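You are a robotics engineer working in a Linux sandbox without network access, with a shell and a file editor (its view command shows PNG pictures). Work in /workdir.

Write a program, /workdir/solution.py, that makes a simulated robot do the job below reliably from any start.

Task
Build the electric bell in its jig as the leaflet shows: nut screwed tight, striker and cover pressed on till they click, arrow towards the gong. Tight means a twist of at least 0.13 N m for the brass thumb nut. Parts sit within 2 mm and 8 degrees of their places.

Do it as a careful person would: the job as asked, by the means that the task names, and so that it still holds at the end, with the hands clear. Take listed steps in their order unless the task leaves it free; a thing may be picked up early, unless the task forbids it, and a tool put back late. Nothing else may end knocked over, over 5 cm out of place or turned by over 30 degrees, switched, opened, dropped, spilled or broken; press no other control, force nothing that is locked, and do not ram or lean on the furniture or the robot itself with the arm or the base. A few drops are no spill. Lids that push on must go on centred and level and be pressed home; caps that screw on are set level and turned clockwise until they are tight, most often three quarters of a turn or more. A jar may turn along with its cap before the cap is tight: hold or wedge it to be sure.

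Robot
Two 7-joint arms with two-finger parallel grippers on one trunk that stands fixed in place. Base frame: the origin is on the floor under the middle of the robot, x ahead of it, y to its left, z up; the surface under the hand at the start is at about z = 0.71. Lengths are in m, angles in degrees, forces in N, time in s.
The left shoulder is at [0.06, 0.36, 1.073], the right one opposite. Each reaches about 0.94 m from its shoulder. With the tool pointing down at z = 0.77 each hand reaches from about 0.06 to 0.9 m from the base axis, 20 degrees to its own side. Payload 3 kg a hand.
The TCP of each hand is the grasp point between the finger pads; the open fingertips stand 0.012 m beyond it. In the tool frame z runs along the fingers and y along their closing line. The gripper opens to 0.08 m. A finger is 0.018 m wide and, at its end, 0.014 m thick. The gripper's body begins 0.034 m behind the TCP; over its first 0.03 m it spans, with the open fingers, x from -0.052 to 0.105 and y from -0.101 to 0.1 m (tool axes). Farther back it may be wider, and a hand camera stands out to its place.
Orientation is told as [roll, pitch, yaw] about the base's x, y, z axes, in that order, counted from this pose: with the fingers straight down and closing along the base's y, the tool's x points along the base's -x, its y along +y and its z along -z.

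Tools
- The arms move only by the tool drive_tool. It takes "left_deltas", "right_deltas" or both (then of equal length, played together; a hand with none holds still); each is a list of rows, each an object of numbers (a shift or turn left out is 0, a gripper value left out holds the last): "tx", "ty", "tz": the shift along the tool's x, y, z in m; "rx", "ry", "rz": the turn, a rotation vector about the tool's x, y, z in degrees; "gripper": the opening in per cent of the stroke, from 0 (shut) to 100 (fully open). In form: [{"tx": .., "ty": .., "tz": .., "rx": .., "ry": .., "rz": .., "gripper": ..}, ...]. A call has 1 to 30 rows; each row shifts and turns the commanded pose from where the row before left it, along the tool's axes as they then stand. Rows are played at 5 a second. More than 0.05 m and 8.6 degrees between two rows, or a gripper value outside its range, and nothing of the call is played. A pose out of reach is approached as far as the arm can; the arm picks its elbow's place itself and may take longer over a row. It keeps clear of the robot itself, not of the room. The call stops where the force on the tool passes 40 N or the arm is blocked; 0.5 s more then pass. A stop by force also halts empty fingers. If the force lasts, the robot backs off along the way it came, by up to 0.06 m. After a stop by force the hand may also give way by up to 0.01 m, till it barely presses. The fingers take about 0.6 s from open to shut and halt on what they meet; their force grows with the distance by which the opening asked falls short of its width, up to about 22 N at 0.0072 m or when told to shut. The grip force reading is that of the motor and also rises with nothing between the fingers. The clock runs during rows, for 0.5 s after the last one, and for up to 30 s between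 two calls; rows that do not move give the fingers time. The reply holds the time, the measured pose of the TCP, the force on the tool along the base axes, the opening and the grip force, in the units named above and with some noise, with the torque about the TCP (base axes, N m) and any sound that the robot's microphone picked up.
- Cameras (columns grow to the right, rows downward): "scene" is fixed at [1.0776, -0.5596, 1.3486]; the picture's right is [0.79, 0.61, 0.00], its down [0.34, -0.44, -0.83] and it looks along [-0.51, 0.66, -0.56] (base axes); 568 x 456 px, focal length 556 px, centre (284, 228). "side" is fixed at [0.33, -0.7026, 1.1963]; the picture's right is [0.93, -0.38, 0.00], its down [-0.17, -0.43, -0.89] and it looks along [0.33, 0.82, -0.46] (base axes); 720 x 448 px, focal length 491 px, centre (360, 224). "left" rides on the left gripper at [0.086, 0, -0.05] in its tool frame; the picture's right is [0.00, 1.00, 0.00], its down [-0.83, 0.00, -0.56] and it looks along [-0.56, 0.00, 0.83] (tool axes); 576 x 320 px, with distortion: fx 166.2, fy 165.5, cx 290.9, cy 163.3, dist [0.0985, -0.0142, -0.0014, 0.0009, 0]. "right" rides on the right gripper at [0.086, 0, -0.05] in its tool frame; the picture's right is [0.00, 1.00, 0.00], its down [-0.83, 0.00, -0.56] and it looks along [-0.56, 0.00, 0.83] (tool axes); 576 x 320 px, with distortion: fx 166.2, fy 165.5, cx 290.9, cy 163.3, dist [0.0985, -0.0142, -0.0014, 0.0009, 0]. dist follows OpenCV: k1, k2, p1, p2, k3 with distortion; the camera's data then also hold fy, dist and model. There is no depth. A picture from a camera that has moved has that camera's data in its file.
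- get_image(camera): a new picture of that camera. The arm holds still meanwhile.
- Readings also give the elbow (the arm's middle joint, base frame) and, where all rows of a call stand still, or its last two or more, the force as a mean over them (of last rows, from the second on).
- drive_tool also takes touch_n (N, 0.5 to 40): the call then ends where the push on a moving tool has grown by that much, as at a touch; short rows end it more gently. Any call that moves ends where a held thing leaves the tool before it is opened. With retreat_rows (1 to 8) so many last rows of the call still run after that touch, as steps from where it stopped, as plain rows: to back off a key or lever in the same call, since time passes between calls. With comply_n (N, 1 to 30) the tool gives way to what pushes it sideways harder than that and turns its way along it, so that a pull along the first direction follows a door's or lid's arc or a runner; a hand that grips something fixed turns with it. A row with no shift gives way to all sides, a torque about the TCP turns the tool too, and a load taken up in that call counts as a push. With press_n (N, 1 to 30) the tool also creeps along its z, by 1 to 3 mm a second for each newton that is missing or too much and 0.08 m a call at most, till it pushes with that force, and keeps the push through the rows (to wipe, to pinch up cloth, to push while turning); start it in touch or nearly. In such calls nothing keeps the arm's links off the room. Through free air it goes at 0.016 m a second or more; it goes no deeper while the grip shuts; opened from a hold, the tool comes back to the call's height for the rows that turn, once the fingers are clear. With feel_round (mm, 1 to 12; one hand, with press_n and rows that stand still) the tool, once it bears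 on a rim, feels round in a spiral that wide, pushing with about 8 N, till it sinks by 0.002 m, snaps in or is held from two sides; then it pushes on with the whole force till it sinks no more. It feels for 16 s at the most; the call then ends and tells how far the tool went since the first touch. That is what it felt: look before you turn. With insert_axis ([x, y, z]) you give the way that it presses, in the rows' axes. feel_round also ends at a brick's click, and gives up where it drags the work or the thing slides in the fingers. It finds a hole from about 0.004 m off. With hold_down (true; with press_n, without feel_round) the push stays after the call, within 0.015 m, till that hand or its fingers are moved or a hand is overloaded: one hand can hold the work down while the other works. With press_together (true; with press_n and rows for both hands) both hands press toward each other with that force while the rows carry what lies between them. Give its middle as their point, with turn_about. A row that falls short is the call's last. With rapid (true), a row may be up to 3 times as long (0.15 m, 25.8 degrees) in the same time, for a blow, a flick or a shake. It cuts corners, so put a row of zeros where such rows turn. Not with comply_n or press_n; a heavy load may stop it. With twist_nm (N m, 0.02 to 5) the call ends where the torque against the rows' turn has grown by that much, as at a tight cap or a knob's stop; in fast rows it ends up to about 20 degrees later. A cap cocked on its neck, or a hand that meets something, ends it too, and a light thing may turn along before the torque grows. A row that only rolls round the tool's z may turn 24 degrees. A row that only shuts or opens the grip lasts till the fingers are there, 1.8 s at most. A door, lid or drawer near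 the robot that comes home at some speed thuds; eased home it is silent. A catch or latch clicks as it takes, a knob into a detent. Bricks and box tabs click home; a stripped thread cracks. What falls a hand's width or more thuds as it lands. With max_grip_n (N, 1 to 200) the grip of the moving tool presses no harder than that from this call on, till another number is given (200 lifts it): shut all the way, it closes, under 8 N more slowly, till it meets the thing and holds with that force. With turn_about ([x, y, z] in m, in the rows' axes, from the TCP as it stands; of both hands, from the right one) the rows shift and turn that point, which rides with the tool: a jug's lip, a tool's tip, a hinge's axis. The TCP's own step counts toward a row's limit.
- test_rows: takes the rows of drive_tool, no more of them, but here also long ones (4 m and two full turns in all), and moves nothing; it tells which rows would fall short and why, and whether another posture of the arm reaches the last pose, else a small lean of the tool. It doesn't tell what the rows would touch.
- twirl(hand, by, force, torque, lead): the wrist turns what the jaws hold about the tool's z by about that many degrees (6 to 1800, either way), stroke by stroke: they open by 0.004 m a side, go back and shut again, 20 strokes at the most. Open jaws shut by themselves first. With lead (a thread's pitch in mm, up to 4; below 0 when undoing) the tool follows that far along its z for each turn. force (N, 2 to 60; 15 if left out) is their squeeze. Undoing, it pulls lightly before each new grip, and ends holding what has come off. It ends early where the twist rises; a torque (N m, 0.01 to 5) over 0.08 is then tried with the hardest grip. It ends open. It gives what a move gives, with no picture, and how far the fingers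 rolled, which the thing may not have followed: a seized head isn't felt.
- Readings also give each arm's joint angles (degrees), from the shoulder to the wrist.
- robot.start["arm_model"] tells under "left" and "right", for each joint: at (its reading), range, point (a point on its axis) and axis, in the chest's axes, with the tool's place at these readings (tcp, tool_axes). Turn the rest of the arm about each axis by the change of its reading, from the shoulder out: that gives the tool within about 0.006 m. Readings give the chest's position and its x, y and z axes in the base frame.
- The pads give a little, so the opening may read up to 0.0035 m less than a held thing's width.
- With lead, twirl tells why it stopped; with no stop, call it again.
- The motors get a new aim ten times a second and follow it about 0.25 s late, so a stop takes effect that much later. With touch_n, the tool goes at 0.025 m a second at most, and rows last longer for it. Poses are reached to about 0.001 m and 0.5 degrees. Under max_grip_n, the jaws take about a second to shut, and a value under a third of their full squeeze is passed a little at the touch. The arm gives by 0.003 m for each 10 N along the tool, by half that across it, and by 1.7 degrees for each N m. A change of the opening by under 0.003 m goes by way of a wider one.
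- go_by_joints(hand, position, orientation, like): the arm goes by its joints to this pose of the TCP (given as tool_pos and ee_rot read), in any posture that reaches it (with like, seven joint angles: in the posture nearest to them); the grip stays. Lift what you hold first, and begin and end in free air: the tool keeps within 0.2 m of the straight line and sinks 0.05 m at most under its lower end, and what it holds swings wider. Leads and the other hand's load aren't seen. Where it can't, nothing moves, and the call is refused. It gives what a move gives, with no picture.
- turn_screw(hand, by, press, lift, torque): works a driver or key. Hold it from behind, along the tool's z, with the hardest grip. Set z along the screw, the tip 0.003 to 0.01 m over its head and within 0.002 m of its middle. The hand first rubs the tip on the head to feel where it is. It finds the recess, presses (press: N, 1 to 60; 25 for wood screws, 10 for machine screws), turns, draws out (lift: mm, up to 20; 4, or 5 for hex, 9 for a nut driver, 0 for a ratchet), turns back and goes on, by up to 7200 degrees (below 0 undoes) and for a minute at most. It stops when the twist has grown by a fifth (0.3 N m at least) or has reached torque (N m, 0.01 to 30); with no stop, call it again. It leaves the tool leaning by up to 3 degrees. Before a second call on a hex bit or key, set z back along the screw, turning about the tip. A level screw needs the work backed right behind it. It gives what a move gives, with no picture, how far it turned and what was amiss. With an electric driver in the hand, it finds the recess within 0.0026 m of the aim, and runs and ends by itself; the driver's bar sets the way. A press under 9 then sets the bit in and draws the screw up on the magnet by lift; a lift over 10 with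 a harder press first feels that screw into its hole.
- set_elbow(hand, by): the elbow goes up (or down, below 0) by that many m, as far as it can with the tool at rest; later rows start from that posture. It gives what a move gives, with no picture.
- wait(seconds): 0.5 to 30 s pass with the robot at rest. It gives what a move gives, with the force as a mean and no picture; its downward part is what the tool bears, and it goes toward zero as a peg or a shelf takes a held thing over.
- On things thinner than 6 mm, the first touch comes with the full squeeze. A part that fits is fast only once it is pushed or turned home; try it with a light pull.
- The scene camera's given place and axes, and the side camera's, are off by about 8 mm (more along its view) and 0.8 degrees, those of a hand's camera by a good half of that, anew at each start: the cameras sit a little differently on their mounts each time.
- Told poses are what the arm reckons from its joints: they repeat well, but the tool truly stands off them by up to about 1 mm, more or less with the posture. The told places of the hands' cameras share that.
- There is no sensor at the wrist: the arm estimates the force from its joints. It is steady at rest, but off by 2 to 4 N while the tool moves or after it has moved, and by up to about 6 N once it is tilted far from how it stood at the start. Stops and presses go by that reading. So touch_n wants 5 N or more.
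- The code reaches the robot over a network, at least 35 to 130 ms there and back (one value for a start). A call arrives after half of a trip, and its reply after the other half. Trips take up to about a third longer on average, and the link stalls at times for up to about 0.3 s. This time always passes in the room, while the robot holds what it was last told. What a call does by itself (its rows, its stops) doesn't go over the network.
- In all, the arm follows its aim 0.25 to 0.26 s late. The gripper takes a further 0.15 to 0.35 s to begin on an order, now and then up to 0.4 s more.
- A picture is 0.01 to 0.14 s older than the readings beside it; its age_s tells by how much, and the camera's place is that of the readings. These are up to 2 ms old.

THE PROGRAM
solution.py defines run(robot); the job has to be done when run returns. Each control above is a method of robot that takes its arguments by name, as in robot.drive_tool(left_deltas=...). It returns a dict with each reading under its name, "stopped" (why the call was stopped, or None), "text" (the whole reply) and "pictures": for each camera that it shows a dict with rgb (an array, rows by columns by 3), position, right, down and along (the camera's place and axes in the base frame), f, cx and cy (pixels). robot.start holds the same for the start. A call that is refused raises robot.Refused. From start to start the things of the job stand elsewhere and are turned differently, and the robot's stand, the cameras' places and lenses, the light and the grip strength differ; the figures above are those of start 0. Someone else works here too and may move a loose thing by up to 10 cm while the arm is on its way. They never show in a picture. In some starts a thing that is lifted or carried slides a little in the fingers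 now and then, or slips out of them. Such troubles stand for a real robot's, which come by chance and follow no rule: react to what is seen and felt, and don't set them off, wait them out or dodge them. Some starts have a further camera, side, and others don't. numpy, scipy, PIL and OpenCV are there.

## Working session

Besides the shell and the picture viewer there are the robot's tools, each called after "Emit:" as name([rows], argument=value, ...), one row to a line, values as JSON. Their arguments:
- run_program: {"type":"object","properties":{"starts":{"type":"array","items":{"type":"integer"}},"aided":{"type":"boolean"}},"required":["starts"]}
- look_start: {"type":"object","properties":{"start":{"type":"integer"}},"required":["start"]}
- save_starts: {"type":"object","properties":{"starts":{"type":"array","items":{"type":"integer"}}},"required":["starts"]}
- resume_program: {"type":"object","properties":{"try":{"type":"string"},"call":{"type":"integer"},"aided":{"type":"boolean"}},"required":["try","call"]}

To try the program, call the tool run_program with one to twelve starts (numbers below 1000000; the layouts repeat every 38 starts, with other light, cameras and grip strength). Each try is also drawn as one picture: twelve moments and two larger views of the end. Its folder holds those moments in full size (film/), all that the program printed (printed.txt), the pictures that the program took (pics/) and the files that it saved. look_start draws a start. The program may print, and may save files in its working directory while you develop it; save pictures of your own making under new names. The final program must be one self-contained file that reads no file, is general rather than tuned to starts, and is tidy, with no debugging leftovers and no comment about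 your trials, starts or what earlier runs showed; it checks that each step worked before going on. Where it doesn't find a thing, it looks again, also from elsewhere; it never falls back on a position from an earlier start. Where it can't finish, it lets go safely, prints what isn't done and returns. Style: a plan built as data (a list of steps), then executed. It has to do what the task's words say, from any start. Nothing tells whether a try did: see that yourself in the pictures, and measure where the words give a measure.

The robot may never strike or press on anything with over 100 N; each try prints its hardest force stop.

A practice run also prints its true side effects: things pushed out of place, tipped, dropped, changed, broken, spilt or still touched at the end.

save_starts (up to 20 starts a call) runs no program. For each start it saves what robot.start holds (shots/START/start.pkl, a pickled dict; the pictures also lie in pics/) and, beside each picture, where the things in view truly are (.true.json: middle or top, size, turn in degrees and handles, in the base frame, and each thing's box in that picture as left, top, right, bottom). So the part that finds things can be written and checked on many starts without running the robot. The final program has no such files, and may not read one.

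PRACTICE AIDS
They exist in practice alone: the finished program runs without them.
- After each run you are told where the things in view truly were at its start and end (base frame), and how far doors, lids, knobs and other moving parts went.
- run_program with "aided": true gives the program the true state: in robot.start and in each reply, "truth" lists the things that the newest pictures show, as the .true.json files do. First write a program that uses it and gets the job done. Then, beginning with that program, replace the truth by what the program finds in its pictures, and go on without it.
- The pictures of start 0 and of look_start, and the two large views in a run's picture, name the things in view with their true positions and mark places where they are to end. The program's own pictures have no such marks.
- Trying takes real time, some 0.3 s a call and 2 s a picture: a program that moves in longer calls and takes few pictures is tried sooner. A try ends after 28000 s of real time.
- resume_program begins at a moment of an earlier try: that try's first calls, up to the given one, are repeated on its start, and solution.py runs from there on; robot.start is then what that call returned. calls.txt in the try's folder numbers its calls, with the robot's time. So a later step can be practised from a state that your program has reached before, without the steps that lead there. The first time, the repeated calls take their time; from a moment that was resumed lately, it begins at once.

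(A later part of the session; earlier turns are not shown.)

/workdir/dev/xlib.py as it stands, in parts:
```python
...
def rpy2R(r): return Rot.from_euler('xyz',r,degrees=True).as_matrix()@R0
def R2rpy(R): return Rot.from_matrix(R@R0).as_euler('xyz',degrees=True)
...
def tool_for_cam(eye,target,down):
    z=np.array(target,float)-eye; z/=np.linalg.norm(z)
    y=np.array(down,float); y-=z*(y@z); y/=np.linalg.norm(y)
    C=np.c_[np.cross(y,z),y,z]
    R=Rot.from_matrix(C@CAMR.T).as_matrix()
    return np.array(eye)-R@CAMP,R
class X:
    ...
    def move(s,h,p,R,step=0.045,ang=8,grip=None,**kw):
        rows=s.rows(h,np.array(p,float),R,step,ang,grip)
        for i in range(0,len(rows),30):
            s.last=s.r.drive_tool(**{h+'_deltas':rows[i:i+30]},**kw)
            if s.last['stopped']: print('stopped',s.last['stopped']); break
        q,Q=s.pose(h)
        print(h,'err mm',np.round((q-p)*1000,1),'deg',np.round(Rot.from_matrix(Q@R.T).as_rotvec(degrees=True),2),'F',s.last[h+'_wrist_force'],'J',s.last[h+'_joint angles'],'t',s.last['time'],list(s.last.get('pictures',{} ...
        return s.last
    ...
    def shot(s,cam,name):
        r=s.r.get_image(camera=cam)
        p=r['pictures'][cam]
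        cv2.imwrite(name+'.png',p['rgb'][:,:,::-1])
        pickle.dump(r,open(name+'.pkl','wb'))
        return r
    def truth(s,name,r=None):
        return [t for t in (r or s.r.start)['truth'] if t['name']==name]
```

Emit:
run_program(starts=[0], aided=true)

```text
start 0: the program ran to its end; ended at 22 s after 23 calls; force stops 7, the hardest at 58 N; side effects: electric bell leaflet is still touched; picture: runs/004_start0/film.png
truly, at the start (base frame, m): iron yoke middle [0.606, 0.086, 0.739], turned -81.0 degrees; bell coil middle [0.438, 0.101, 0.734], turned -102.0 degrees; bell coil middle [0.409, 0.191, 0.723], turned 89.0 degrees; white gong spacer middle [0.529, -0.236, 0.734], turned 45.0 degrees; chrome gong middle [0.436, 0.001, 0.733], turned -83.0 degrees; brass thumb nut middle [0.527, -0.31, 0.717], turned 106.0 degrees; bell striker middle [0.61, 0.176, 0.731], turned -115.0 degrees; red bell cover middle [0.672, -0.232, 0.741], turned 14.0 degrees; wound coil middle [0.898, -0.126, 0.937], turned -90.0 degrees; bell leaflet middle [0.521, 0.454, 0.843], turned -92.0 degrees; wound coil middle [0.898, -0.226, 0.937], turned -90.0 degrees; wound coil middle [0.898, -0.026, 0.937], turned -90.0 degrees; tape strip middle [0.81, -0.129, 0.8], turned -87.0 degrees; tape strip middle [0.809, -0.113, 0.8], turned -87.0 degrees; tape strip middle [0.81, -0.1, 0.8], turned -86.0 degrees; tape strip middle [0.807, -0.085, 0.8], turned -86.0 degrees
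truly, at the end (base frame, m): iron yoke middle [0.606, 0.086, 0.739], turned -81.0 degrees; bell coil middle [0.438, 0.101, 0.734], turned -102.0 degrees; bell coil middle [0.409, 0.191, 0.723], turned 89.0 degrees; white gong spacer middle [0.529, -0.236, 0.734], turned 45.0 degrees; chrome gong middle [0.436, 0.001, 0.733], turned -83.0 degrees; brass thumb nut middle [0.527, -0.31, 0.717], turned 106.0 degrees; bell striker middle [0.61, 0.176, 0.731], turned -115.0 degrees; red bell cover middle [0.672, -0.232, 0.741], turned 14.0 degrees; bell leaflet middle [0.501, 0.445, 0.872], turned -108.0 degrees; brown scrap box middle [0.803, 0.356, 0.78], turned -86.0 degrees; emergency stop knob middle [0.91, 0.454, 0.946], slid to 0.0 (shut 0.0, open 0.007); yellow reset button middle [0.93, 0.413, 0.935], slid to -0.0 (shut 0.0, open 0.004); red stop button middle [0.941, 0.37, 0.933], slid to -0.0 (shut 0.0, open 0.004); turret clamp lever middle [0.922, 0.27, 0.914], turned to -0.0 degrees (shut 0.0, open 55.0); green start button middle [0.954, 0.325, 0.931], slid to -0.0 (shut 0.0, open 0.004); wound coil middle [0.898, 0.174, 0.937], turned -90.0 degrees
truly, parts that move: emergency stop knob slides from 0 (shut) to 7 (open) mm: 0 at the start, 0 to 0 on the way, 0 at the end; yellow reset button slides from 0 (shut) to 4 (open) mm: -0 at the start, -0 to -0 on the way, -0 at the end; red stop button slides from 0 (shut) to 4 (open) mm: -0 at the start, -0 to -0 on the way, -0 at the end; turret clamp lever turns from 0 (shut) to 55 (open) degrees: -0 at the start, -0 to -0 on the way, -0 at the end; green start button slides from 0 (shut) to 4 (open) mm: -0 at the start, -0 to -0 on the way, -0 at the end; tape strip length turns from 0 (shut) to 110 (open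) degrees: -0.1 at the start, -0.1 to -0.1 on the way, -0.1 at the end
tool passed its limit at 47 N (the readings are from after the stop); the commanded pose is now the measured one
left err mm [ 3.7 -8.7 39.3] deg [-4.16 -2.43 -0.39] F [-0.7, -2.9, 5.0] J [-72.2, -36.7, 79.8, 140.4, 21.3, 48.5, 81.1] t 10.2 []
taken
dict_keys(['stopped', 'text', 'taken', 'truth', 'pictures'])
left err mm [0.  0.1 2. ] deg [-0.47  0.82 -0.13] F [-0.5, -2.3, -0.2] J [-56.7, -48.0, 56.5, 164.0, 20.8, 45.3, 65.2] t 11.7 []
left err mm [ 0.5 -0.   2.3] deg [0.32 0.   0.2 ] F [-1.1, -1.7, 6.1] J [-84.6, -33.8, 79.3, 142.2, 12.7, 42.6, 74.4] t 13.0 []
left err mm [-1.8  0.2 -2.4] deg [0.32 0.36 0.17] F [0.0, -0.9, 0.2] J [-118.4, -36.9, 108.3, 116.2, 13.5, 49.3, 76.0] t 14.2 []
stopped stopped in row 6 (left hand): the force on the tool passed its limit at 42 N (the readings are from after the stop); the commanded pose is now the measured one
left err mm [71.1  8.6 24.3] deg [-1.17 -1.84 -0.11] F [1.2, -2.4, 2.1] J [-69.5, -34.9, 72.2, 155.5, 17.1, 35.7, 76.2] t 16.1 []
stopped stopped in row 2 (left hand): the force on the tool passed its limit at 40 N (the readings are from after the stop); the commanded pose is now the measured one
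left err mm [-54.3   7.9  24. ] deg [-0.97 -1.56 -0.29] F [0.8, -1.7, 3.2] J [-70.9, -34.5, 73.5, 154.5, 16.5, 35.8, 76.6] t 17.0 []
stopped stopped in row 5 (left hand): the force on the tool passed its limit at 40 N (the readings are from after the stop); the commanded pose is now the measured one
left err mm [-82.2  -0.6  20.9] deg [-1.18 -0.28  0.18] F [1.3, -1.1, 6.2] J [-100.1, -30.9, 98.7, 134.7, 11.3, 40.5, 81.7] t 18.4 []
stopped stopped in row 2 (left hand): the force on the tool passed its limit at 46 N (the readings are from after the stop); the commanded pose is now the measured one
left err mm [158.5  28.7  74.5] deg [-2.26 -1.58  0.43] F [1.9, -1.4, 5.8] J [-93.2, -29.4, 92.6, 139.2, 11.7, 38.5, 81.8] t 19.5 []
stopped stopped in row 2 (left hand): the force on the tool passed its limit at 40 N (the readings are from after the stop); the commanded pose is now the measured one
left err mm [28.9 28.4 74.5] deg [-2.16 -1.4   0.61] F [0.7, -2.5, 2.8] J [-93.4, -29.5, 92.8, 138.9, 11.7, 38.9, 81.9] t 20.4 []
stopped stopped in row 3 (left hand): the force on the tool passed its limit at 58 N (the readings are from after the stop); the commanded pose is now the measured one
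left err mm [-69.   20.   66.2] deg [-0.1   1.46  2.86] F [1.8, -2.3, 5.4] J [-104.5, -33.5, 103.6, 130.0, 11.7, 45.0, 84.7] t 21.8 []
```

View /workdir/runs/004_start0/film.png

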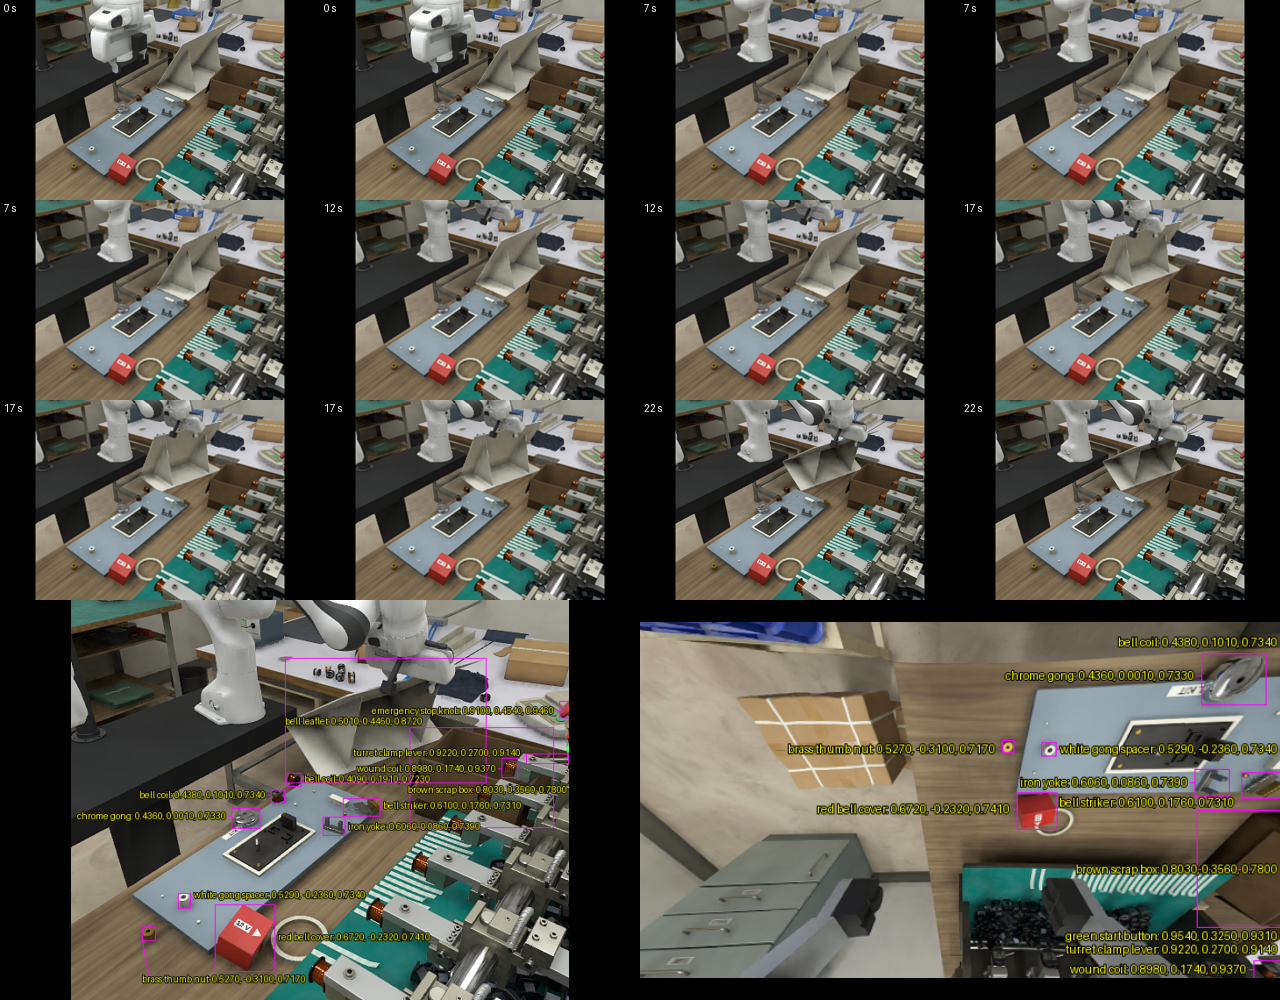

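```bash
cd /workdir/runs/004_start0; ls -R . | head -80; cat calls.txt | head -30; head -c 3000 printed.txt; python3 -c "
import cv2,numpy as np
ims=[cv2.rotate(cv2.imread('leaf%d.png'%i),cv2.ROTATE_180) for i in range(4)]
ims=[cv2.resize(i,None,fx=1.5,fy=1.5,interpolation=cv2.INTER_CUBIC) for i in ims]
cv2.imwrite('/workdir/pics/m.png',np.vstack([np.hstack(ims[:2]),np.hstack(ims[2:])]))"
```

```text
.:
calls.txt
film
film.png
leaf0.pkl
leaf0.png
leaf1.pkl
leaf1.png
leaf2.pkl
leaf2.png
leaf3.pkl
leaf3.png
leaf4.pkl
leaf4.png
leaf5.pkl
leaf5.png
leaf6.pkl
leaf6.png
leaf7.pkl
leaf7.png
leaf8.pkl
leaf8.png
leaf9.pkl
leaf9.png
pics
printed.txt
solution.py

./film:
00_0s.png
01_0s.png
02_7s.png
03_7s.png
04_7s.png
05_12s.png
06_12s.png
07_17s.png
08_17s.png
09_17s.png
10_22s.png
11_22s.png

./pics:
000_left.json
000_left.png
000_right.json
000_right.png
000_scene.json
000_scene.png
000_side.json
000_side.png
006_left.json
006_left.png
008_left.json
008_left.png
011_left.json
011_left.png
013_left.json
013_left.png
015_left.json
015_left.png
018_left.json
018_left.png
020_left.json
020_left.png
022_left.json
022_left.png
024_left.json
024_left.png
026_left.json
026_left.png
1 2.0 s drive_tool
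2 3.7 s drive_tool
3 6.7 s drive_tool
4 10.2 s drive_tool
5 10.3 s get_image
6 11.7 s drive_tool
7 11.7 s get_image
8 13.0 s drive_tool
9 13.1 s get_image
10 14.2 s drive_tool
11 14.3 s get_image
12 16.1 s drive_tool
13 16.1 s get_image
14 17.0 s drive_tool
15 17.0 s get_image
16 18.4 s drive_tool
17 18.5 s get_image
18 19.5 s drive_tool
19 19.6 s get_image
20 20.4 s drive_tool
21 20.5 s get_image
22 21.8 s drive_tool
23 21.9 s get_image
dict_keys(['stopped', 'text', 'time', 'left_tool_pos', 'left_ee_rot', 'left_wrist_force', 'left_ft_torque', 'left_gripper_width', 'left_grip_force', 'left_joint angles', 'left_elbow', 'right_tool_pos', 'right_ee_rot', 'right_wrist_force', 'right_ft_torque', 'right_gripper_width', 'right_grip_force', 'right_joint angles', 'right_elbow', 'chest position', 'chest axes', 'truth', 'pictures', 'arm_model'])
[{'name': 'iron yoke', 'centre': [0.606, 0.086, 0.739], 'size': [0.012, 0.046, 0.029], 'yaw': -81.0, 'tilt': 0, 'foot_top_z': [0.725, 0.754]}, {'name': 'bell coil', 'centre': [0.438, 0.101, 0.734], 'size': [0.026, 0.024, 0.019], 'yaw': -102.0, 'tilt': 0, 'foot_top_z': [0.725, 0.744]}, {'name': 'bell coil', 'centre': [0.409, 0.191, 0.723], 'size': [0.026, 0.024, 0.019], 'yaw': 89.0, 'tilt': 90, 'foot_top_z': [0.706, 0.741]}, {'name': 'white gong spacer', 'centre': [0.529, -0.236, 0.734], 'size': [0.018, 0.018, 0.018], 'yaw': 45.0, 'tilt': 0, 'foot_top_z': [0.725, 0.743]}, {'name': 'chrome gong', 'centre': [0.436, 0.001, 0.733], 'size': [0.058, 0.058, 0.017], 'yaw': -83.0, 'tilt': 0, 'foot_top_z': [0.725, 0.742]}, {'name': 'brass thumb nut', 'centre': [0.527, -0.31, 0.717], 'size': [0.02, 0.02, 0.014], 'yaw': 106.0, 'tilt': 180, 'foot_top_z': [0.71, 0.724]}, {'name': 'bell striker', 'centre': [0.61, 0.176, 0.731], 'size': [0.08, 0.042, 0.023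], 'yaw': -115.0, 'tilt': 8, 'foot_top_z': [0.714, 0.748]}, {'name': 'red bell cover', 'centre': [0.672, -0.232, 0.741], 'size': [0.058, 0.069, 0.047], 'yaw': 14.0, 'tilt': 17, 'foot_top_z': [0.71, 0.772]}, {'name': 'wound coil', 'centre': [0.898, -0.126, 0.937], 'size': [0.026, 0.024, 0.019], 'yaw': -90.0, 'tilt': 90, 'foot_top_z': [0.925, 0.949]}, {'name': 'bell leaflet', 'centre': [0.521, 0.454, 0.843], 'size': [0.42, 0.193, 0.265], 'yaw': -92.0, 'tilt': 0, 'foot_top_z': [0.71, 0.975]}, {'name': 'wound coil', 'centre': [0.898, -0.226, 0.937], 'size': [0.026, 0.024, 0.019], 'yaw': -90.0, 'tilt': 90, 'foot_top_z': [0.925, 0.949]}, {'name': 'wound coil', 'centre': [0.898, -0.026, 0.937], 'size': [0.026, 0.024, 0.019], 'yaw': -90.0, 'tilt': 90, 'foot_top_z': [0.925, 0.949]}, {'name': 'tape strip', 'centre': [0.81, -0.129, 0.8], 'size': [0.008, 0.012, 0.0], 'yaw': -87.0, 'tilt': 0, 'foot_top_z': [0.8, 0.8]}, {'name': 'tape strip', 'centre': [0.809, -0.113, 0.8], 'size': [0.008, 0.013, 0.0], 'yaw': -87.0, 'tilt': 0, 'foot_top_z': [0.8, 0.8]}, {'name': 'tape strip', 'centre': [0.81, -0.1, 0.8], 'size': [0.008, 0.013, 0.0], 'yaw': -86.0, 'tilt': 0, 'foot_top_z': [0.8, 0.8]}, {'name': 'tape strip', 'centre': [0.807, -0.085, 0.8], 'size': [0.008, 0.013, 0.0], 'yaw': -86.0, 'tilt': 0, 'foot_top_z': [0.8, 0.8]}]
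right err mm [-0.4  0.2 -0.6] deg [ 0.2 -0.1  0. ] F [2.1, 1.5, -0.7] J [2.6, -17.0, -7.5, 140.3, -2.4, 56.5, -3.3] t 2.0 []
left err mm [-0.4 -1.  -0.2] deg [0.2 0.  0.1] F [1.2, -0.5, -0.3] J [9.7, -10.9, 15.3, 129.2, 3.1, 61.5, 23.4] t 3.7 []
[0.521      0.34596988 0.94735198] [ 1.90833281e-14 -2.43763704e+01  9.
```

View /workdir/pics/m.png

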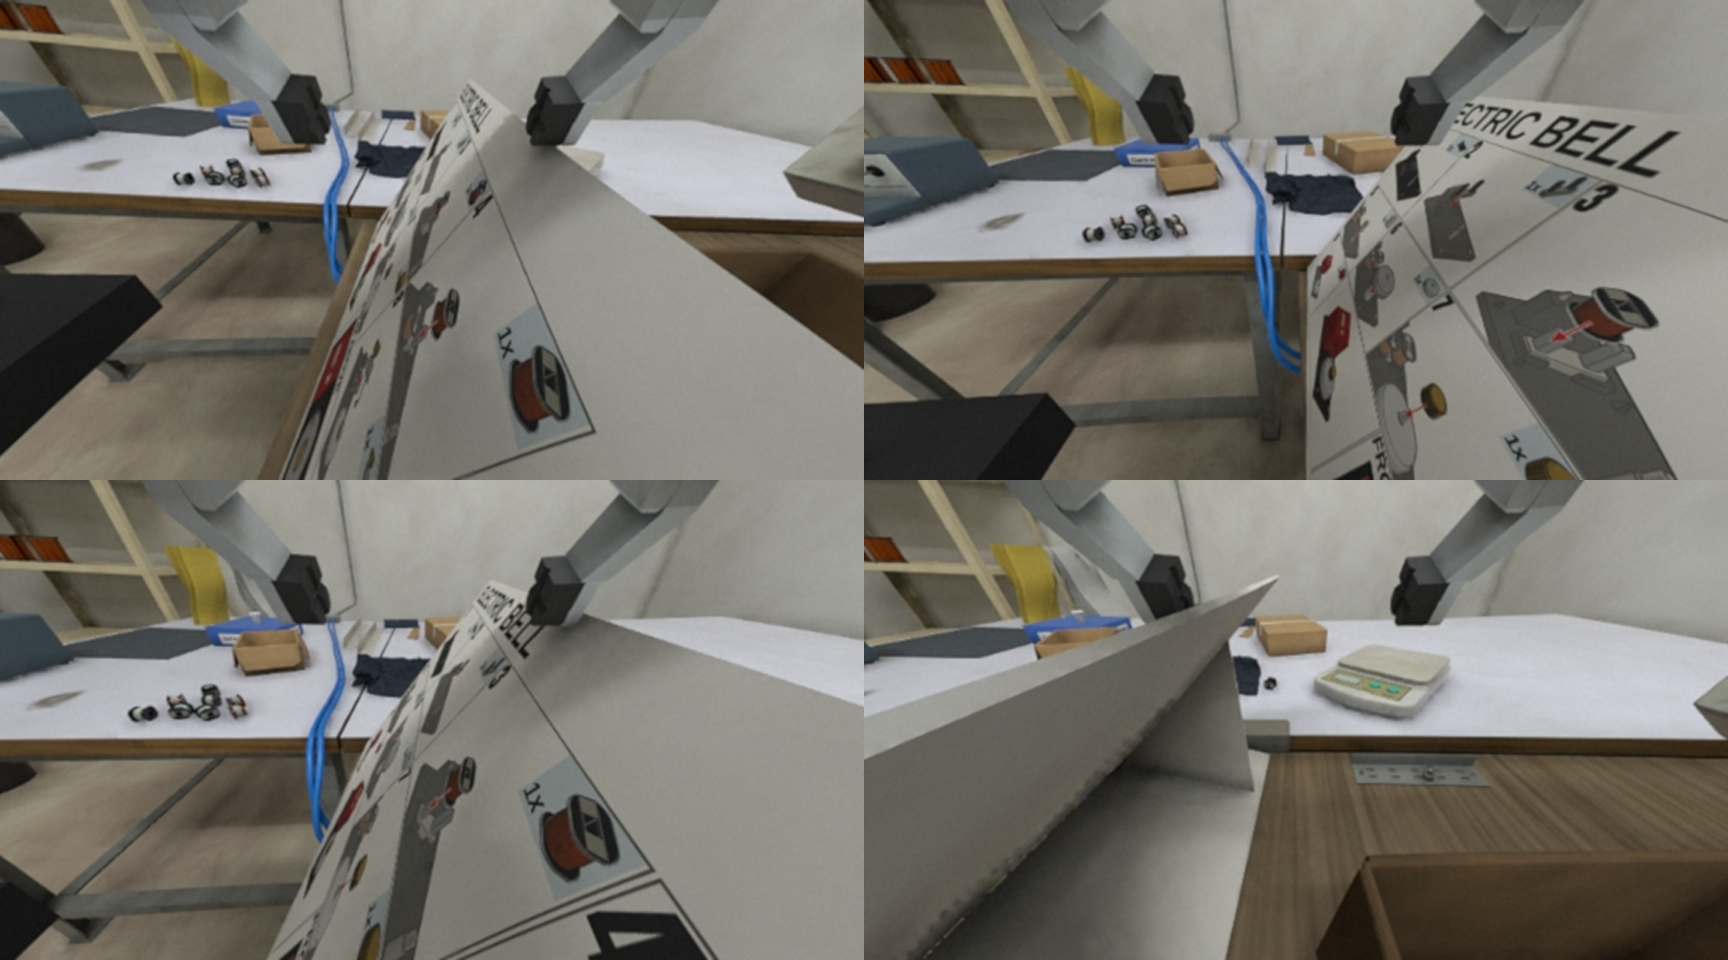

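```bash
cd /workdir; cat > dev/x1.py <<'E'
def run(robot):
    x=X(robot)
    L=np.array(x.truth('bell leaflet')[0]['centre'])
    c=np.array([L[0]-0.005,L[1],L[2]])
    nrm=np.array([-0.82,0,0.57]); up=np.array([0.57,0,0.82])
    p,R=tool_for_cam(c+nrm*0.22,c,up)
    print(p,R2rpy(R))
    x.move('left',[p[0],p[1],1.08],R)
    x.move('left',p,R)
    r=x.shot('left','leaf0')
    k=1
    for v in (0.08,-0.01,-0.09):
        for u in (0.15,0.05,-0.05,-0.15):
            cc=c+up*v+np.array([0,u,0])
            p,R=tool_for_cam(cc+nrm*0.125,cc,up)
            x.move('left',p,R)
            x.shot('left','leaf%d'%k);k+=1
E
cat dev/xlib.py dev/x1.py > solution.py
```

```text
(no output)
```

Emit:
run_program(starts=[2], aided=true)

```text
start 2: the program ran to its end; ended at 23 s after 27 calls; force stops 0; side effects: none; picture: runs/005_start2/film.png
truly, at the start (base frame, m): iron yoke middle [0.52, 0.241, 0.724], turned 162.0 degrees; bell coil middle [0.548, 0.08, 0.734], turned 131.0 degrees; bell coil middle [0.689, 0.312, 0.734], turned 24.0 degrees; white gong spacer middle [0.769, -0.022, 0.719], turned 156.0 degrees; chrome gong middle [0.557, -0.208, 0.718], turned 96.0 degrees; brass thumb nut middle [0.565, -0.111, 0.732], turned -132.0 degrees; bell striker middle [0.75, 0.228, 0.725], turned 118.0 degrees; red bell cover middle [0.733, 0.119, 0.748], turned 84.0 degrees; bell leaflet middle [0.625, 0.568, 0.843], turned -90.0 degrees; tape strip middle [0.907, -0.125, 0.8], turned -85.0 degrees; tape strip middle [0.908, -0.103, 0.8], turned -85.0 degrees; black bell base middle [0.635, 0.073, 0.747], turned -90.0 degrees; tape strip length middle [0.92, -0.124, 0.8], turned to -0.1 degrees (shut 0.0, open 110.0); tape strip length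 middle [0.92, -0.102, 0.8], turned to -0.1 degrees (shut 0.0, open 110.0); wound coil middle [0.998, -0.126, 0.937], turned -90.0 degrees; bell board middle [0.635, 0.073, 0.724], turned -90.0 degrees
truly, at the end (base frame, m): iron yoke middle [0.52, 0.241, 0.724], turned 162.0 degrees; bell coil middle [0.548, 0.08, 0.734], turned 131.0 degrees; bell coil middle [0.689, 0.312, 0.734], turned 24.0 degrees; white gong spacer middle [0.769, -0.022, 0.719], turned 156.0 degrees; chrome gong middle [0.557, -0.208, 0.718], turned 96.0 degrees; brass thumb nut middle [0.565, -0.111, 0.732], turned -132.0 degrees; bell striker middle [0.75, 0.228, 0.725], turned 118.0 degrees; red bell cover middle [0.733, 0.119, 0.748], turned 84.0 degrees; bell leaflet middle [0.635, 0.569, 0.843], turned -91.0 degrees; broken bobbin middle [0.85, 0.42, 0.723], turned -90.0 degrees; brown scrap box middle [0.903, 0.456, 0.78], turned -86.0 degrees; black bell base middle [0.635, 0.073, 0.747], turned -90.0 degrees; bell board middle [0.635, 0.073, 0.724], turned -90.0 degrees; tape strip middle [0.907, -0.125, 0.8], turned -85.0 degrees; tape strip middle [0.908, -0.103, 0.8], turned -85.0 degrees; tape strip length middle [0.92, -0.124, 0.8], turned to -0.1 degrees (shut 0.0, open 110.0)
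truly, parts that move: tape strip length turns from 0 (shut) to 110 (open) degrees: -0.1 at the start, -0.1 to -0.1 on the way, -0.1 at the end; tape strip length turns from 0 (shut) to 110 (open) degrees: -0.1 at the start, -0.1 to -0.1 on the way, -0.1 at the end; emergency stop knob slides from 0 (shut) to 7 (open) mm: 0 at the start, 0 to 0 on the way, 0 at the end; tape strip length turns from 0 (shut) to 110 (open) degrees: -0.1 at the start, -0.1 to -0.1 on the way, -0.1 at the end; yellow reset button slides from 0 (shut) to 4 (open) mm: -0 at the start, -0 to -0 on the way, -0 at the end; turret clamp lever turns from 0 (shut) to 55 (open) degrees: -0 at the start, -0 to -0 on the way, -0 at the end
[0.53781438 0.568      0.95259064] [  0.         -21.02918202   0.        ]
left err mm [-0.6  0.7  0.2] deg [-0.09  0.13 -0.04] F [0.5, 0.8, 0.9] J [-9.3, -13.6, -15.6, 138.1, 8.7, 36.3, -31.3] t 1.7 []
left err mm [-0.1 -0.4  0.3] deg [ 0.09 -0.07 -0.16] F [-1.7, 0.8, 1.7] J [-4.8, 0.5, -17.6, 143.9, 27.1, 17.8, -47.2] t 2.9 []
left err mm [-0.2  0.4 -0.1] deg [-0.28 -0.07  0.19] F [-2.9, 0.7, 2.4] J [-15.5, 26.8, -18.2, 104.2, 33.1, 36.1, -55.0] t 4.7 []
left err mm [-0.3 -0.6 -0.5] deg [ 0.28 -0.07  0.31] F [-1.3, 1.0, 0.5] J [-6.2, 19.1, -17.8, 116.7, 28.9, 28.1, -45.4] t 6.0 []
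left err mm [ 0.5  1.  -0. ] deg [ 0.09 -0.07  0.04] F [-0.4, 1.4, -0.2] J [2.8, 14.0, -17.3, 124.7, 23.1, 22.8, -33.2] t 7.3 []
left err mm [-0.9 -0.5  0.2] deg [ 0.19 -0.07 -0.03] F [-1.0, 1.8, 1.2] J [12.7, 11.0, -17.6, 129.6, 13.9, 19.3, -16.3] t 8.6 []
left err mm [ 1.3 -0.1 -1.8] deg [-0.28  0.23 -0.31] F [-0.7, 1.0, 2.7] J [-21.0, 27.8, -12.6, 113.7, 40.1, 26.6, -65.8] t 10.9 []
left err mm [-0.6  0.1  0.7] deg [ 0.09 -0.27  0.04] F [-1.3, 0.8, -0.4] J [-13.1, 20.6, -10.4, 125.9, 40.3, 17.9, -59.0] t 12.2 []
left err mm [0.9 0.3 0.2] deg [-0.    0.43  0.2 ] F [-0.5, 1.8, -0.5] J [-2.5, 16.5, -10.4, 133.7, 36.0, 12.0, -46.0] t 13.5 []
left err mm [-0.6 -0.3 -0. ] deg [-0.   -0.27 -0.3 ] F [-0.5, -0.1, 0.9] J [9.7, 14.1, -11.7, 139.1, 30.5, 6.6, -31.0] t 14.8 []
left err mm [ 0.7 -0.9 -0.1] deg [-0.19 -0.07  0.23] F [-0.9, 0.4, 1.2] J [-29.7, 30.6, -3.8, 119.5, 48.9, 17.7, -77.9] t 17.7 []
left err mm [-1.   0.1 -0.5] deg [0.19 0.03 0.07] F [-0.9, 0.9, 0.1] J [-22.7, 25.2, 0.0, 130.0, 55.9, 9.3, -76.9] t 19.1 []
left err mm [-0.9  0.3  0.9] deg [ 0.09  0.13 -0.06] F [-0.3, 0.9, 1.1] J [-16.6, 21.8, 6.3, 136.8, 61.0, 1.8, -72.0] t 21.1 []
left err mm [-0.3  0.5 -0.6] deg [0.19 0.13 0.07] F [-0.8, 1.0, 0.9] J [-6.4, 21.1, 9.3, 140.3, 62.9, -4.6, -61.9] t 22.5 []
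```

```bash
cd /workdir/runs/005_start2; python3 -c "
import cv2,numpy as np
def L(i,f): return cv2.resize(cv2.rotate(cv2.imread('leaf%d.png'%i),cv2.ROTATE_180),None,fx=f,fy=f,interpolation=cv2.INTER_CUBIC)
cv2.imwrite('/workdir/pics/m.png',L(0,3))
ims=[cv2.resize(L(i,1)[40:280,150:430],None,fx=2,fy=2,interpolation=cv2.INTER_CUBIC) for i in range(1,13)]
cv2.imwrite('/workdir/pics/m2.png',np.vstack([np.hstack(ims[i*4:i*4+4]) for i in range(3)]))"
```

```text
(no output)
```

View /workdir/pics/m.png

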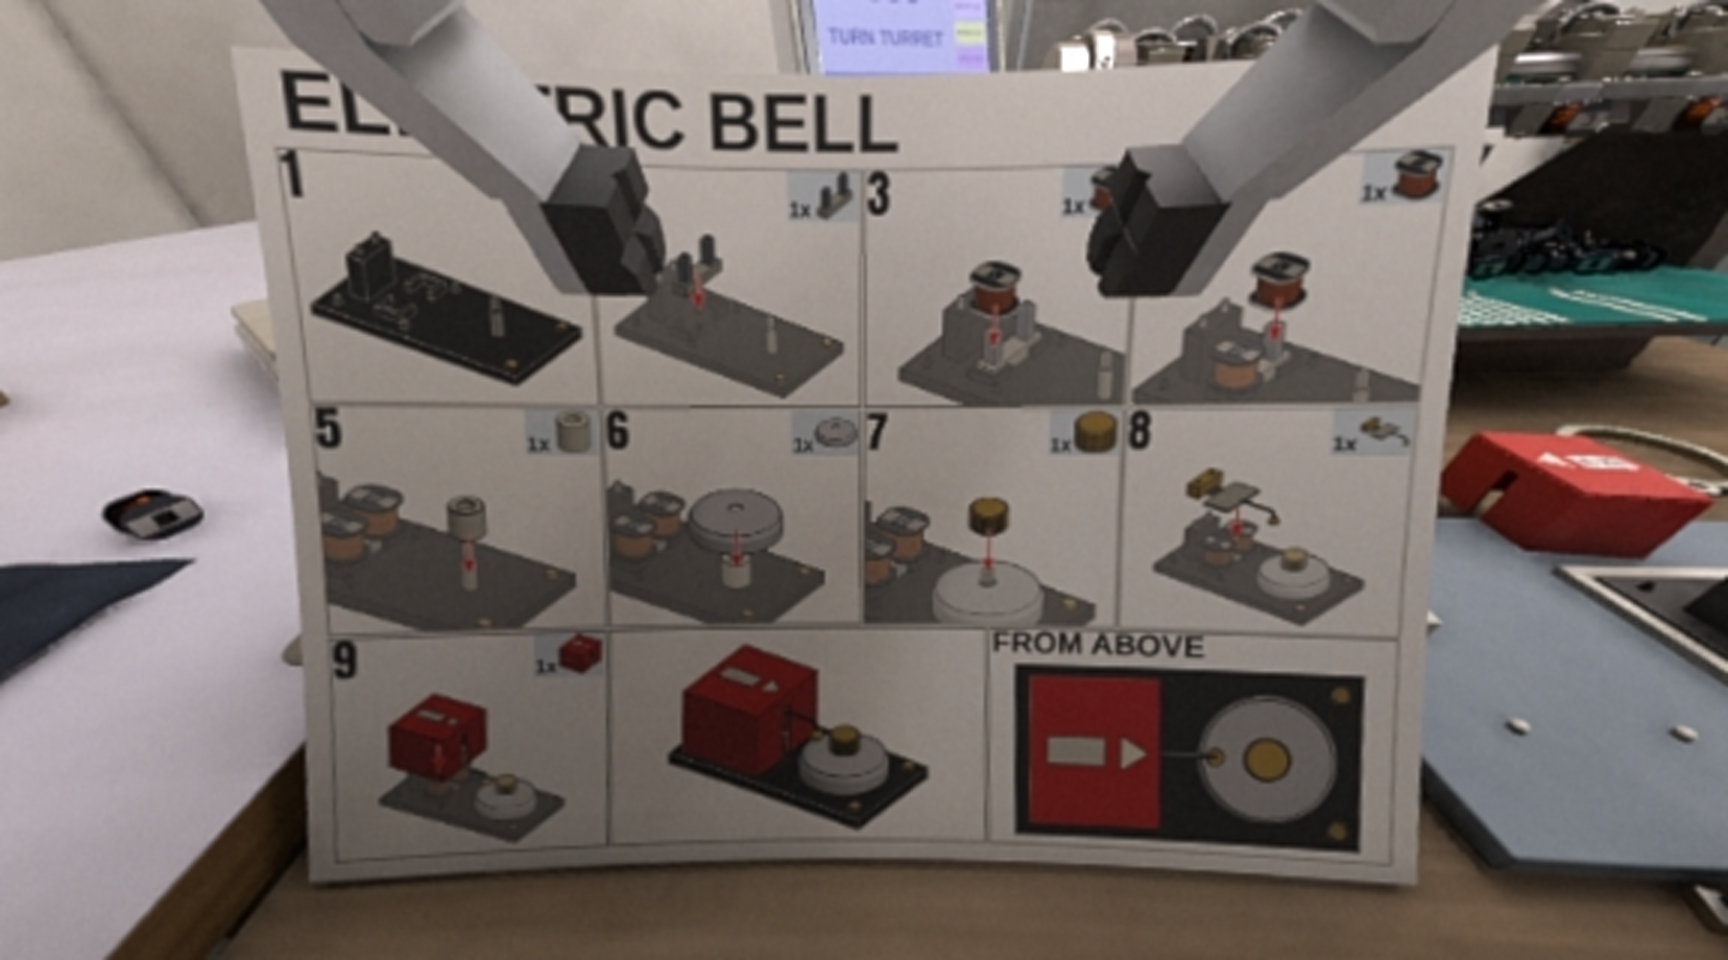

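View /workdir/pics/m2.png

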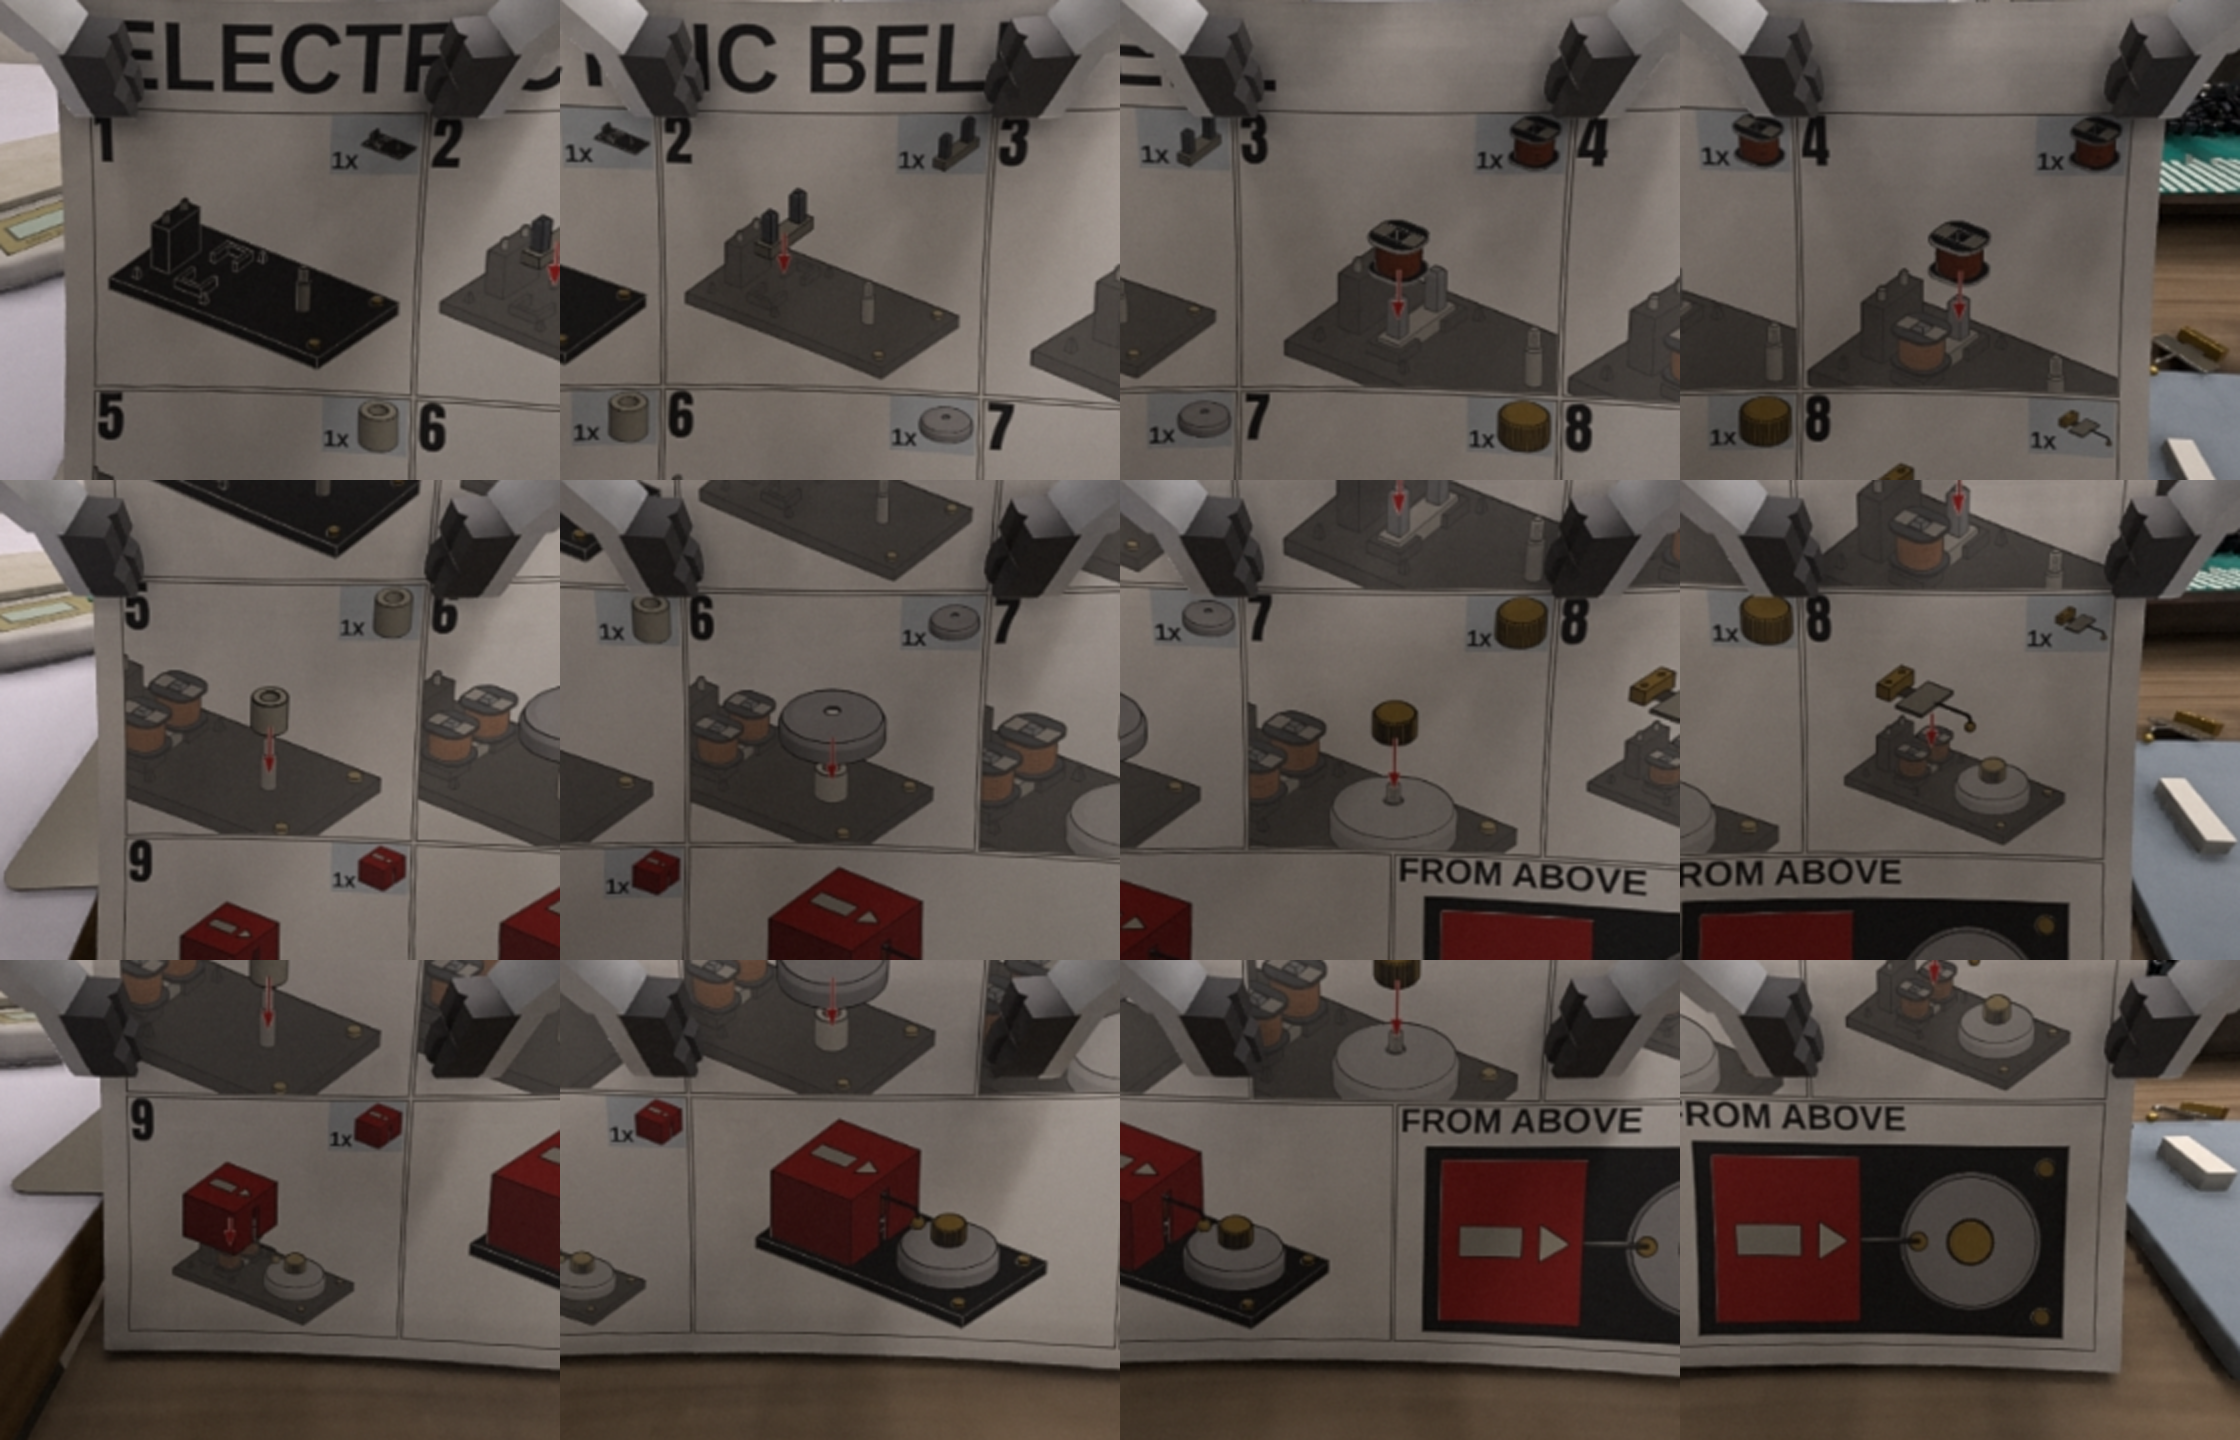

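```bash
cd /workdir; cat > dev/camvar.py <<'E'
import sys; sys.path.insert(0,'dev')
from xlib import *
ims=[]
for s in range(40):
    d=pickle.load(open(f'shots/{s}/start.pkl','rb'))
    o=f'{s} '
    for h in ('right',):
        p=d['pictures'][h]; R=rpy2R(d[h+'_ee_rot']); t=np.array(d[h+'_tool_pos'])
        C=np.c_[p['right'],p['down'],p['along']]
        o+=f"{np.round(R.T@(p['position']-t)*1000,1)} {np.round(Rot.from_matrix(CAMR.T@R.T@C).as_rotvec(degrees=True),1)} {p['rgb'].shape[:2]} f{p['f']} {p['fy']} {p['cx']} {p['cy']} {p['dist'][:2]} {p['model']}"
    o+=f" L{np.round(d['left_tool_pos'],2)} R{np.round(d['right_tool_pos'],2)} {'side' in d['pictures']} ch{d['chest position']}"
    if s<14 or s>37: print(o)
    ims.append(cv2.resize(d['pictures']['scene']['rgb'],(284,228),interpolation=cv2.INTER_AREA)[:,:,::-1].copy())
    cv2.putText(ims[-1],str(s),(3,20),0,.7,(0,255,255),2)
cv2.imwrite('pics/m.png',np.vstack([np.hstack(ims[i*7:i*7+7]) for i in range(5)]))
E
python3 dev/camvar.py; python3 -c "import torch" ; python3 -c "import numba"; which gcc g++ cc; pip list 2>/dev/null | head -40
```

```text
0 [ 86.9   2.6 -49.9] [-0.   0.  -0.1] (320, 576) f166.2 165.5 290.9 163.3 [ 0.0985 -0.0142] radial L[0.58 0.38 1.06] R[ 0.64 -0.14  1.06] True ch[0.0, -0.0, 1.073]
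1 [ 84.2   1.5 -50. ] [-0.  -0.   0.1] (320, 576) f166.2 165.5 290.9 163.3 [ 0.0985 -0.0142] radial L[0.58 0.14 1.04] R[ 0.49 -0.44  1.07] True ch[-0.0, 0.0001, 1.0729]
2 [ 85.4  -1.7 -50. ] [-0.1 -0.   0. ] (320, 576) f166.2 165.5 290.9 163.3 [ 0.0985 -0.0142] radial L[0.5  0.39 1.04] R[ 0.63 -0.12  1.05] True ch[0.0001, -0.0, 1.0731]
3 [ 84.2  -0.1 -49.9] [-0.   0.1 -0. ] (320, 576) f166.2 165.5 290.9 163.3 [ 0.0985 -0.0142] radial L[0.42 0.32 1.06] R[ 0.58 -0.02  1.07] True ch[-0.0002, -0.0001, 1.073]
4 [ 87.1   2.1 -50. ] [-0.1 -0.1  0. ] (320, 576) f166.2 165.5 290.9 163.3 [ 0.0985 -0.0142] radial L[0.61 0.22 0.98] R[ 0.56 -0.29  1.01] True ch[0.0, 0.0, 1.0729]
5 [ 83.7   1.2 -49.7] [ 0. -0. -0.] (320, 576) f166.2 165.5 290.9 163.3 [ 0.0985 -0.0142] radial L[0.57 0.33 1.02] R[ 0.64 -0.23  0.99] True ch[0.0, 0.0001, 1.0731]
6 [ 87.6  -1.8 -49.8] [-0. -0. -0.] (320, 576) f166.2 165.5 290.9 163.3 [ 0.0985 -0.0142] radial L[0.56 0.26 1.05] R[ 0.61 -0.31  1.07] True ch[0.0001, 0.0001, 1.073]
7 [ 82.8  -1.6 -47.5] [ 0.  -0.1 -0. ] (320, 576) f166.2 165.5 290.9 163.3 [ 0.0985 -0.0142] radial L[0.51 0.25 1.04] R[ 0.59 -0.21  0.99] True ch[-0.0001, 0.0, 1.0729]
8 [ 84.9   0.2 -49.9] [ 0.  -0.   0.1] (320, 576) f166.2 165.5 290.9 163.3 [ 0.0985 -0.0142] radial L[0.44 0.28 0.97] R[ 0.57 -0.11  1.  ] True ch[-0.0002, -0.0001, 1.0732]
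9 [ 87.9   1.9 -49.8] [-0.2  0.1  0.1] (320, 576) f166.2 165.5 290.9 163.3 [ 0.0985 -0.0142] radial L[0.61 0.31 1.06] R[ 0.47 -0.27  1.03] True ch[-0.0001, 0.0001, 1.073]
10 [ 85.3   1.4 -50.1] [-0.   0.   0.1] (320, 576) f166.2 165.5 290.9 163.3 [ 0.0985 -0.0142] radial L[0.54 0.35 1.04] R[ 0.48 -0.08  1.03] True ch[-0.0, 0.0001, 1.0729]
11 [ 88.7  -0.4 -49.9] [-0.1 -0.1 -0. ] (320, 576) f166.2 165.5 290.9 163.3 [ 0.0985 -0.0142] radial L[0.57 0.15 1.04] R[ 0.53 -0.31  1.01] True ch[-0.0001, 0.0001, 1.073]
12 [ 85.8   2.6 -50. ] [ 0.1 -0.1  0. ] (320, 576) f166.2 165.5 290.9 163.3 [ 0.0985 -0.0142] radial L[0.48 0.06 1.01] R[ 0.53 -0.38  1.02] True ch[-0.0, -0.0002, 1.0729]
13 [ 89.   -0.1 -49.9] [-0.1  0.1 -0.1] (320, 576) f166.2 165.5 290.9 163.3 [ 0.0985 -0.0142] radial L[0.64 0.21 1.  ] R[ 0.48 -0.21  1.06] True ch[0.0002, -0.0, 1.073]
38 [ 84.1  -1.8 -47.8] [-0.1 -0.  -0. ] (320, 576) f166.2 165.5 290.9 163.3 [ 0.0985 -0.0142] radial L[0.54 0.39 0.99] R[ 0.59 -0.15  1.01] True ch[0.0001, -0.0001, 1.0731]
39 [ 85.7  -2.1 -49.8] [-0.1 -0.1  0.1] (320, 576) f166.2 165.5 290.9 163.3 [ 0.0985 -0.0142] radial L[0.41 0.03 1.07] R[ 0.41 -0.37  1.05] True ch[0.0002, 0.0, 1.073]Traceback (most recent call last):
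  File "<string>", line 1, in <module>
    import torch
ModuleNotFoundError: No module named 'torch'
Traceback (most recent call last):
  File "<string>", line 1, in <module>
    import numba
ModuleNotFoundError: No module named 'numba'
which: no gcc in (/usr/local/sbin:/usr/local/bin:/usr/sbin:/usr/bin:/sbin:/bin)
which: no g++ in (/usr/local/sbin:/usr/local/bin:/usr/sbin:/usr/bin:/sbin:/bin)
which: no cc in (/usr/local/sbin:/usr/local/bin:/usr/sbin:/usr/bin:/sbin:/bin)
```

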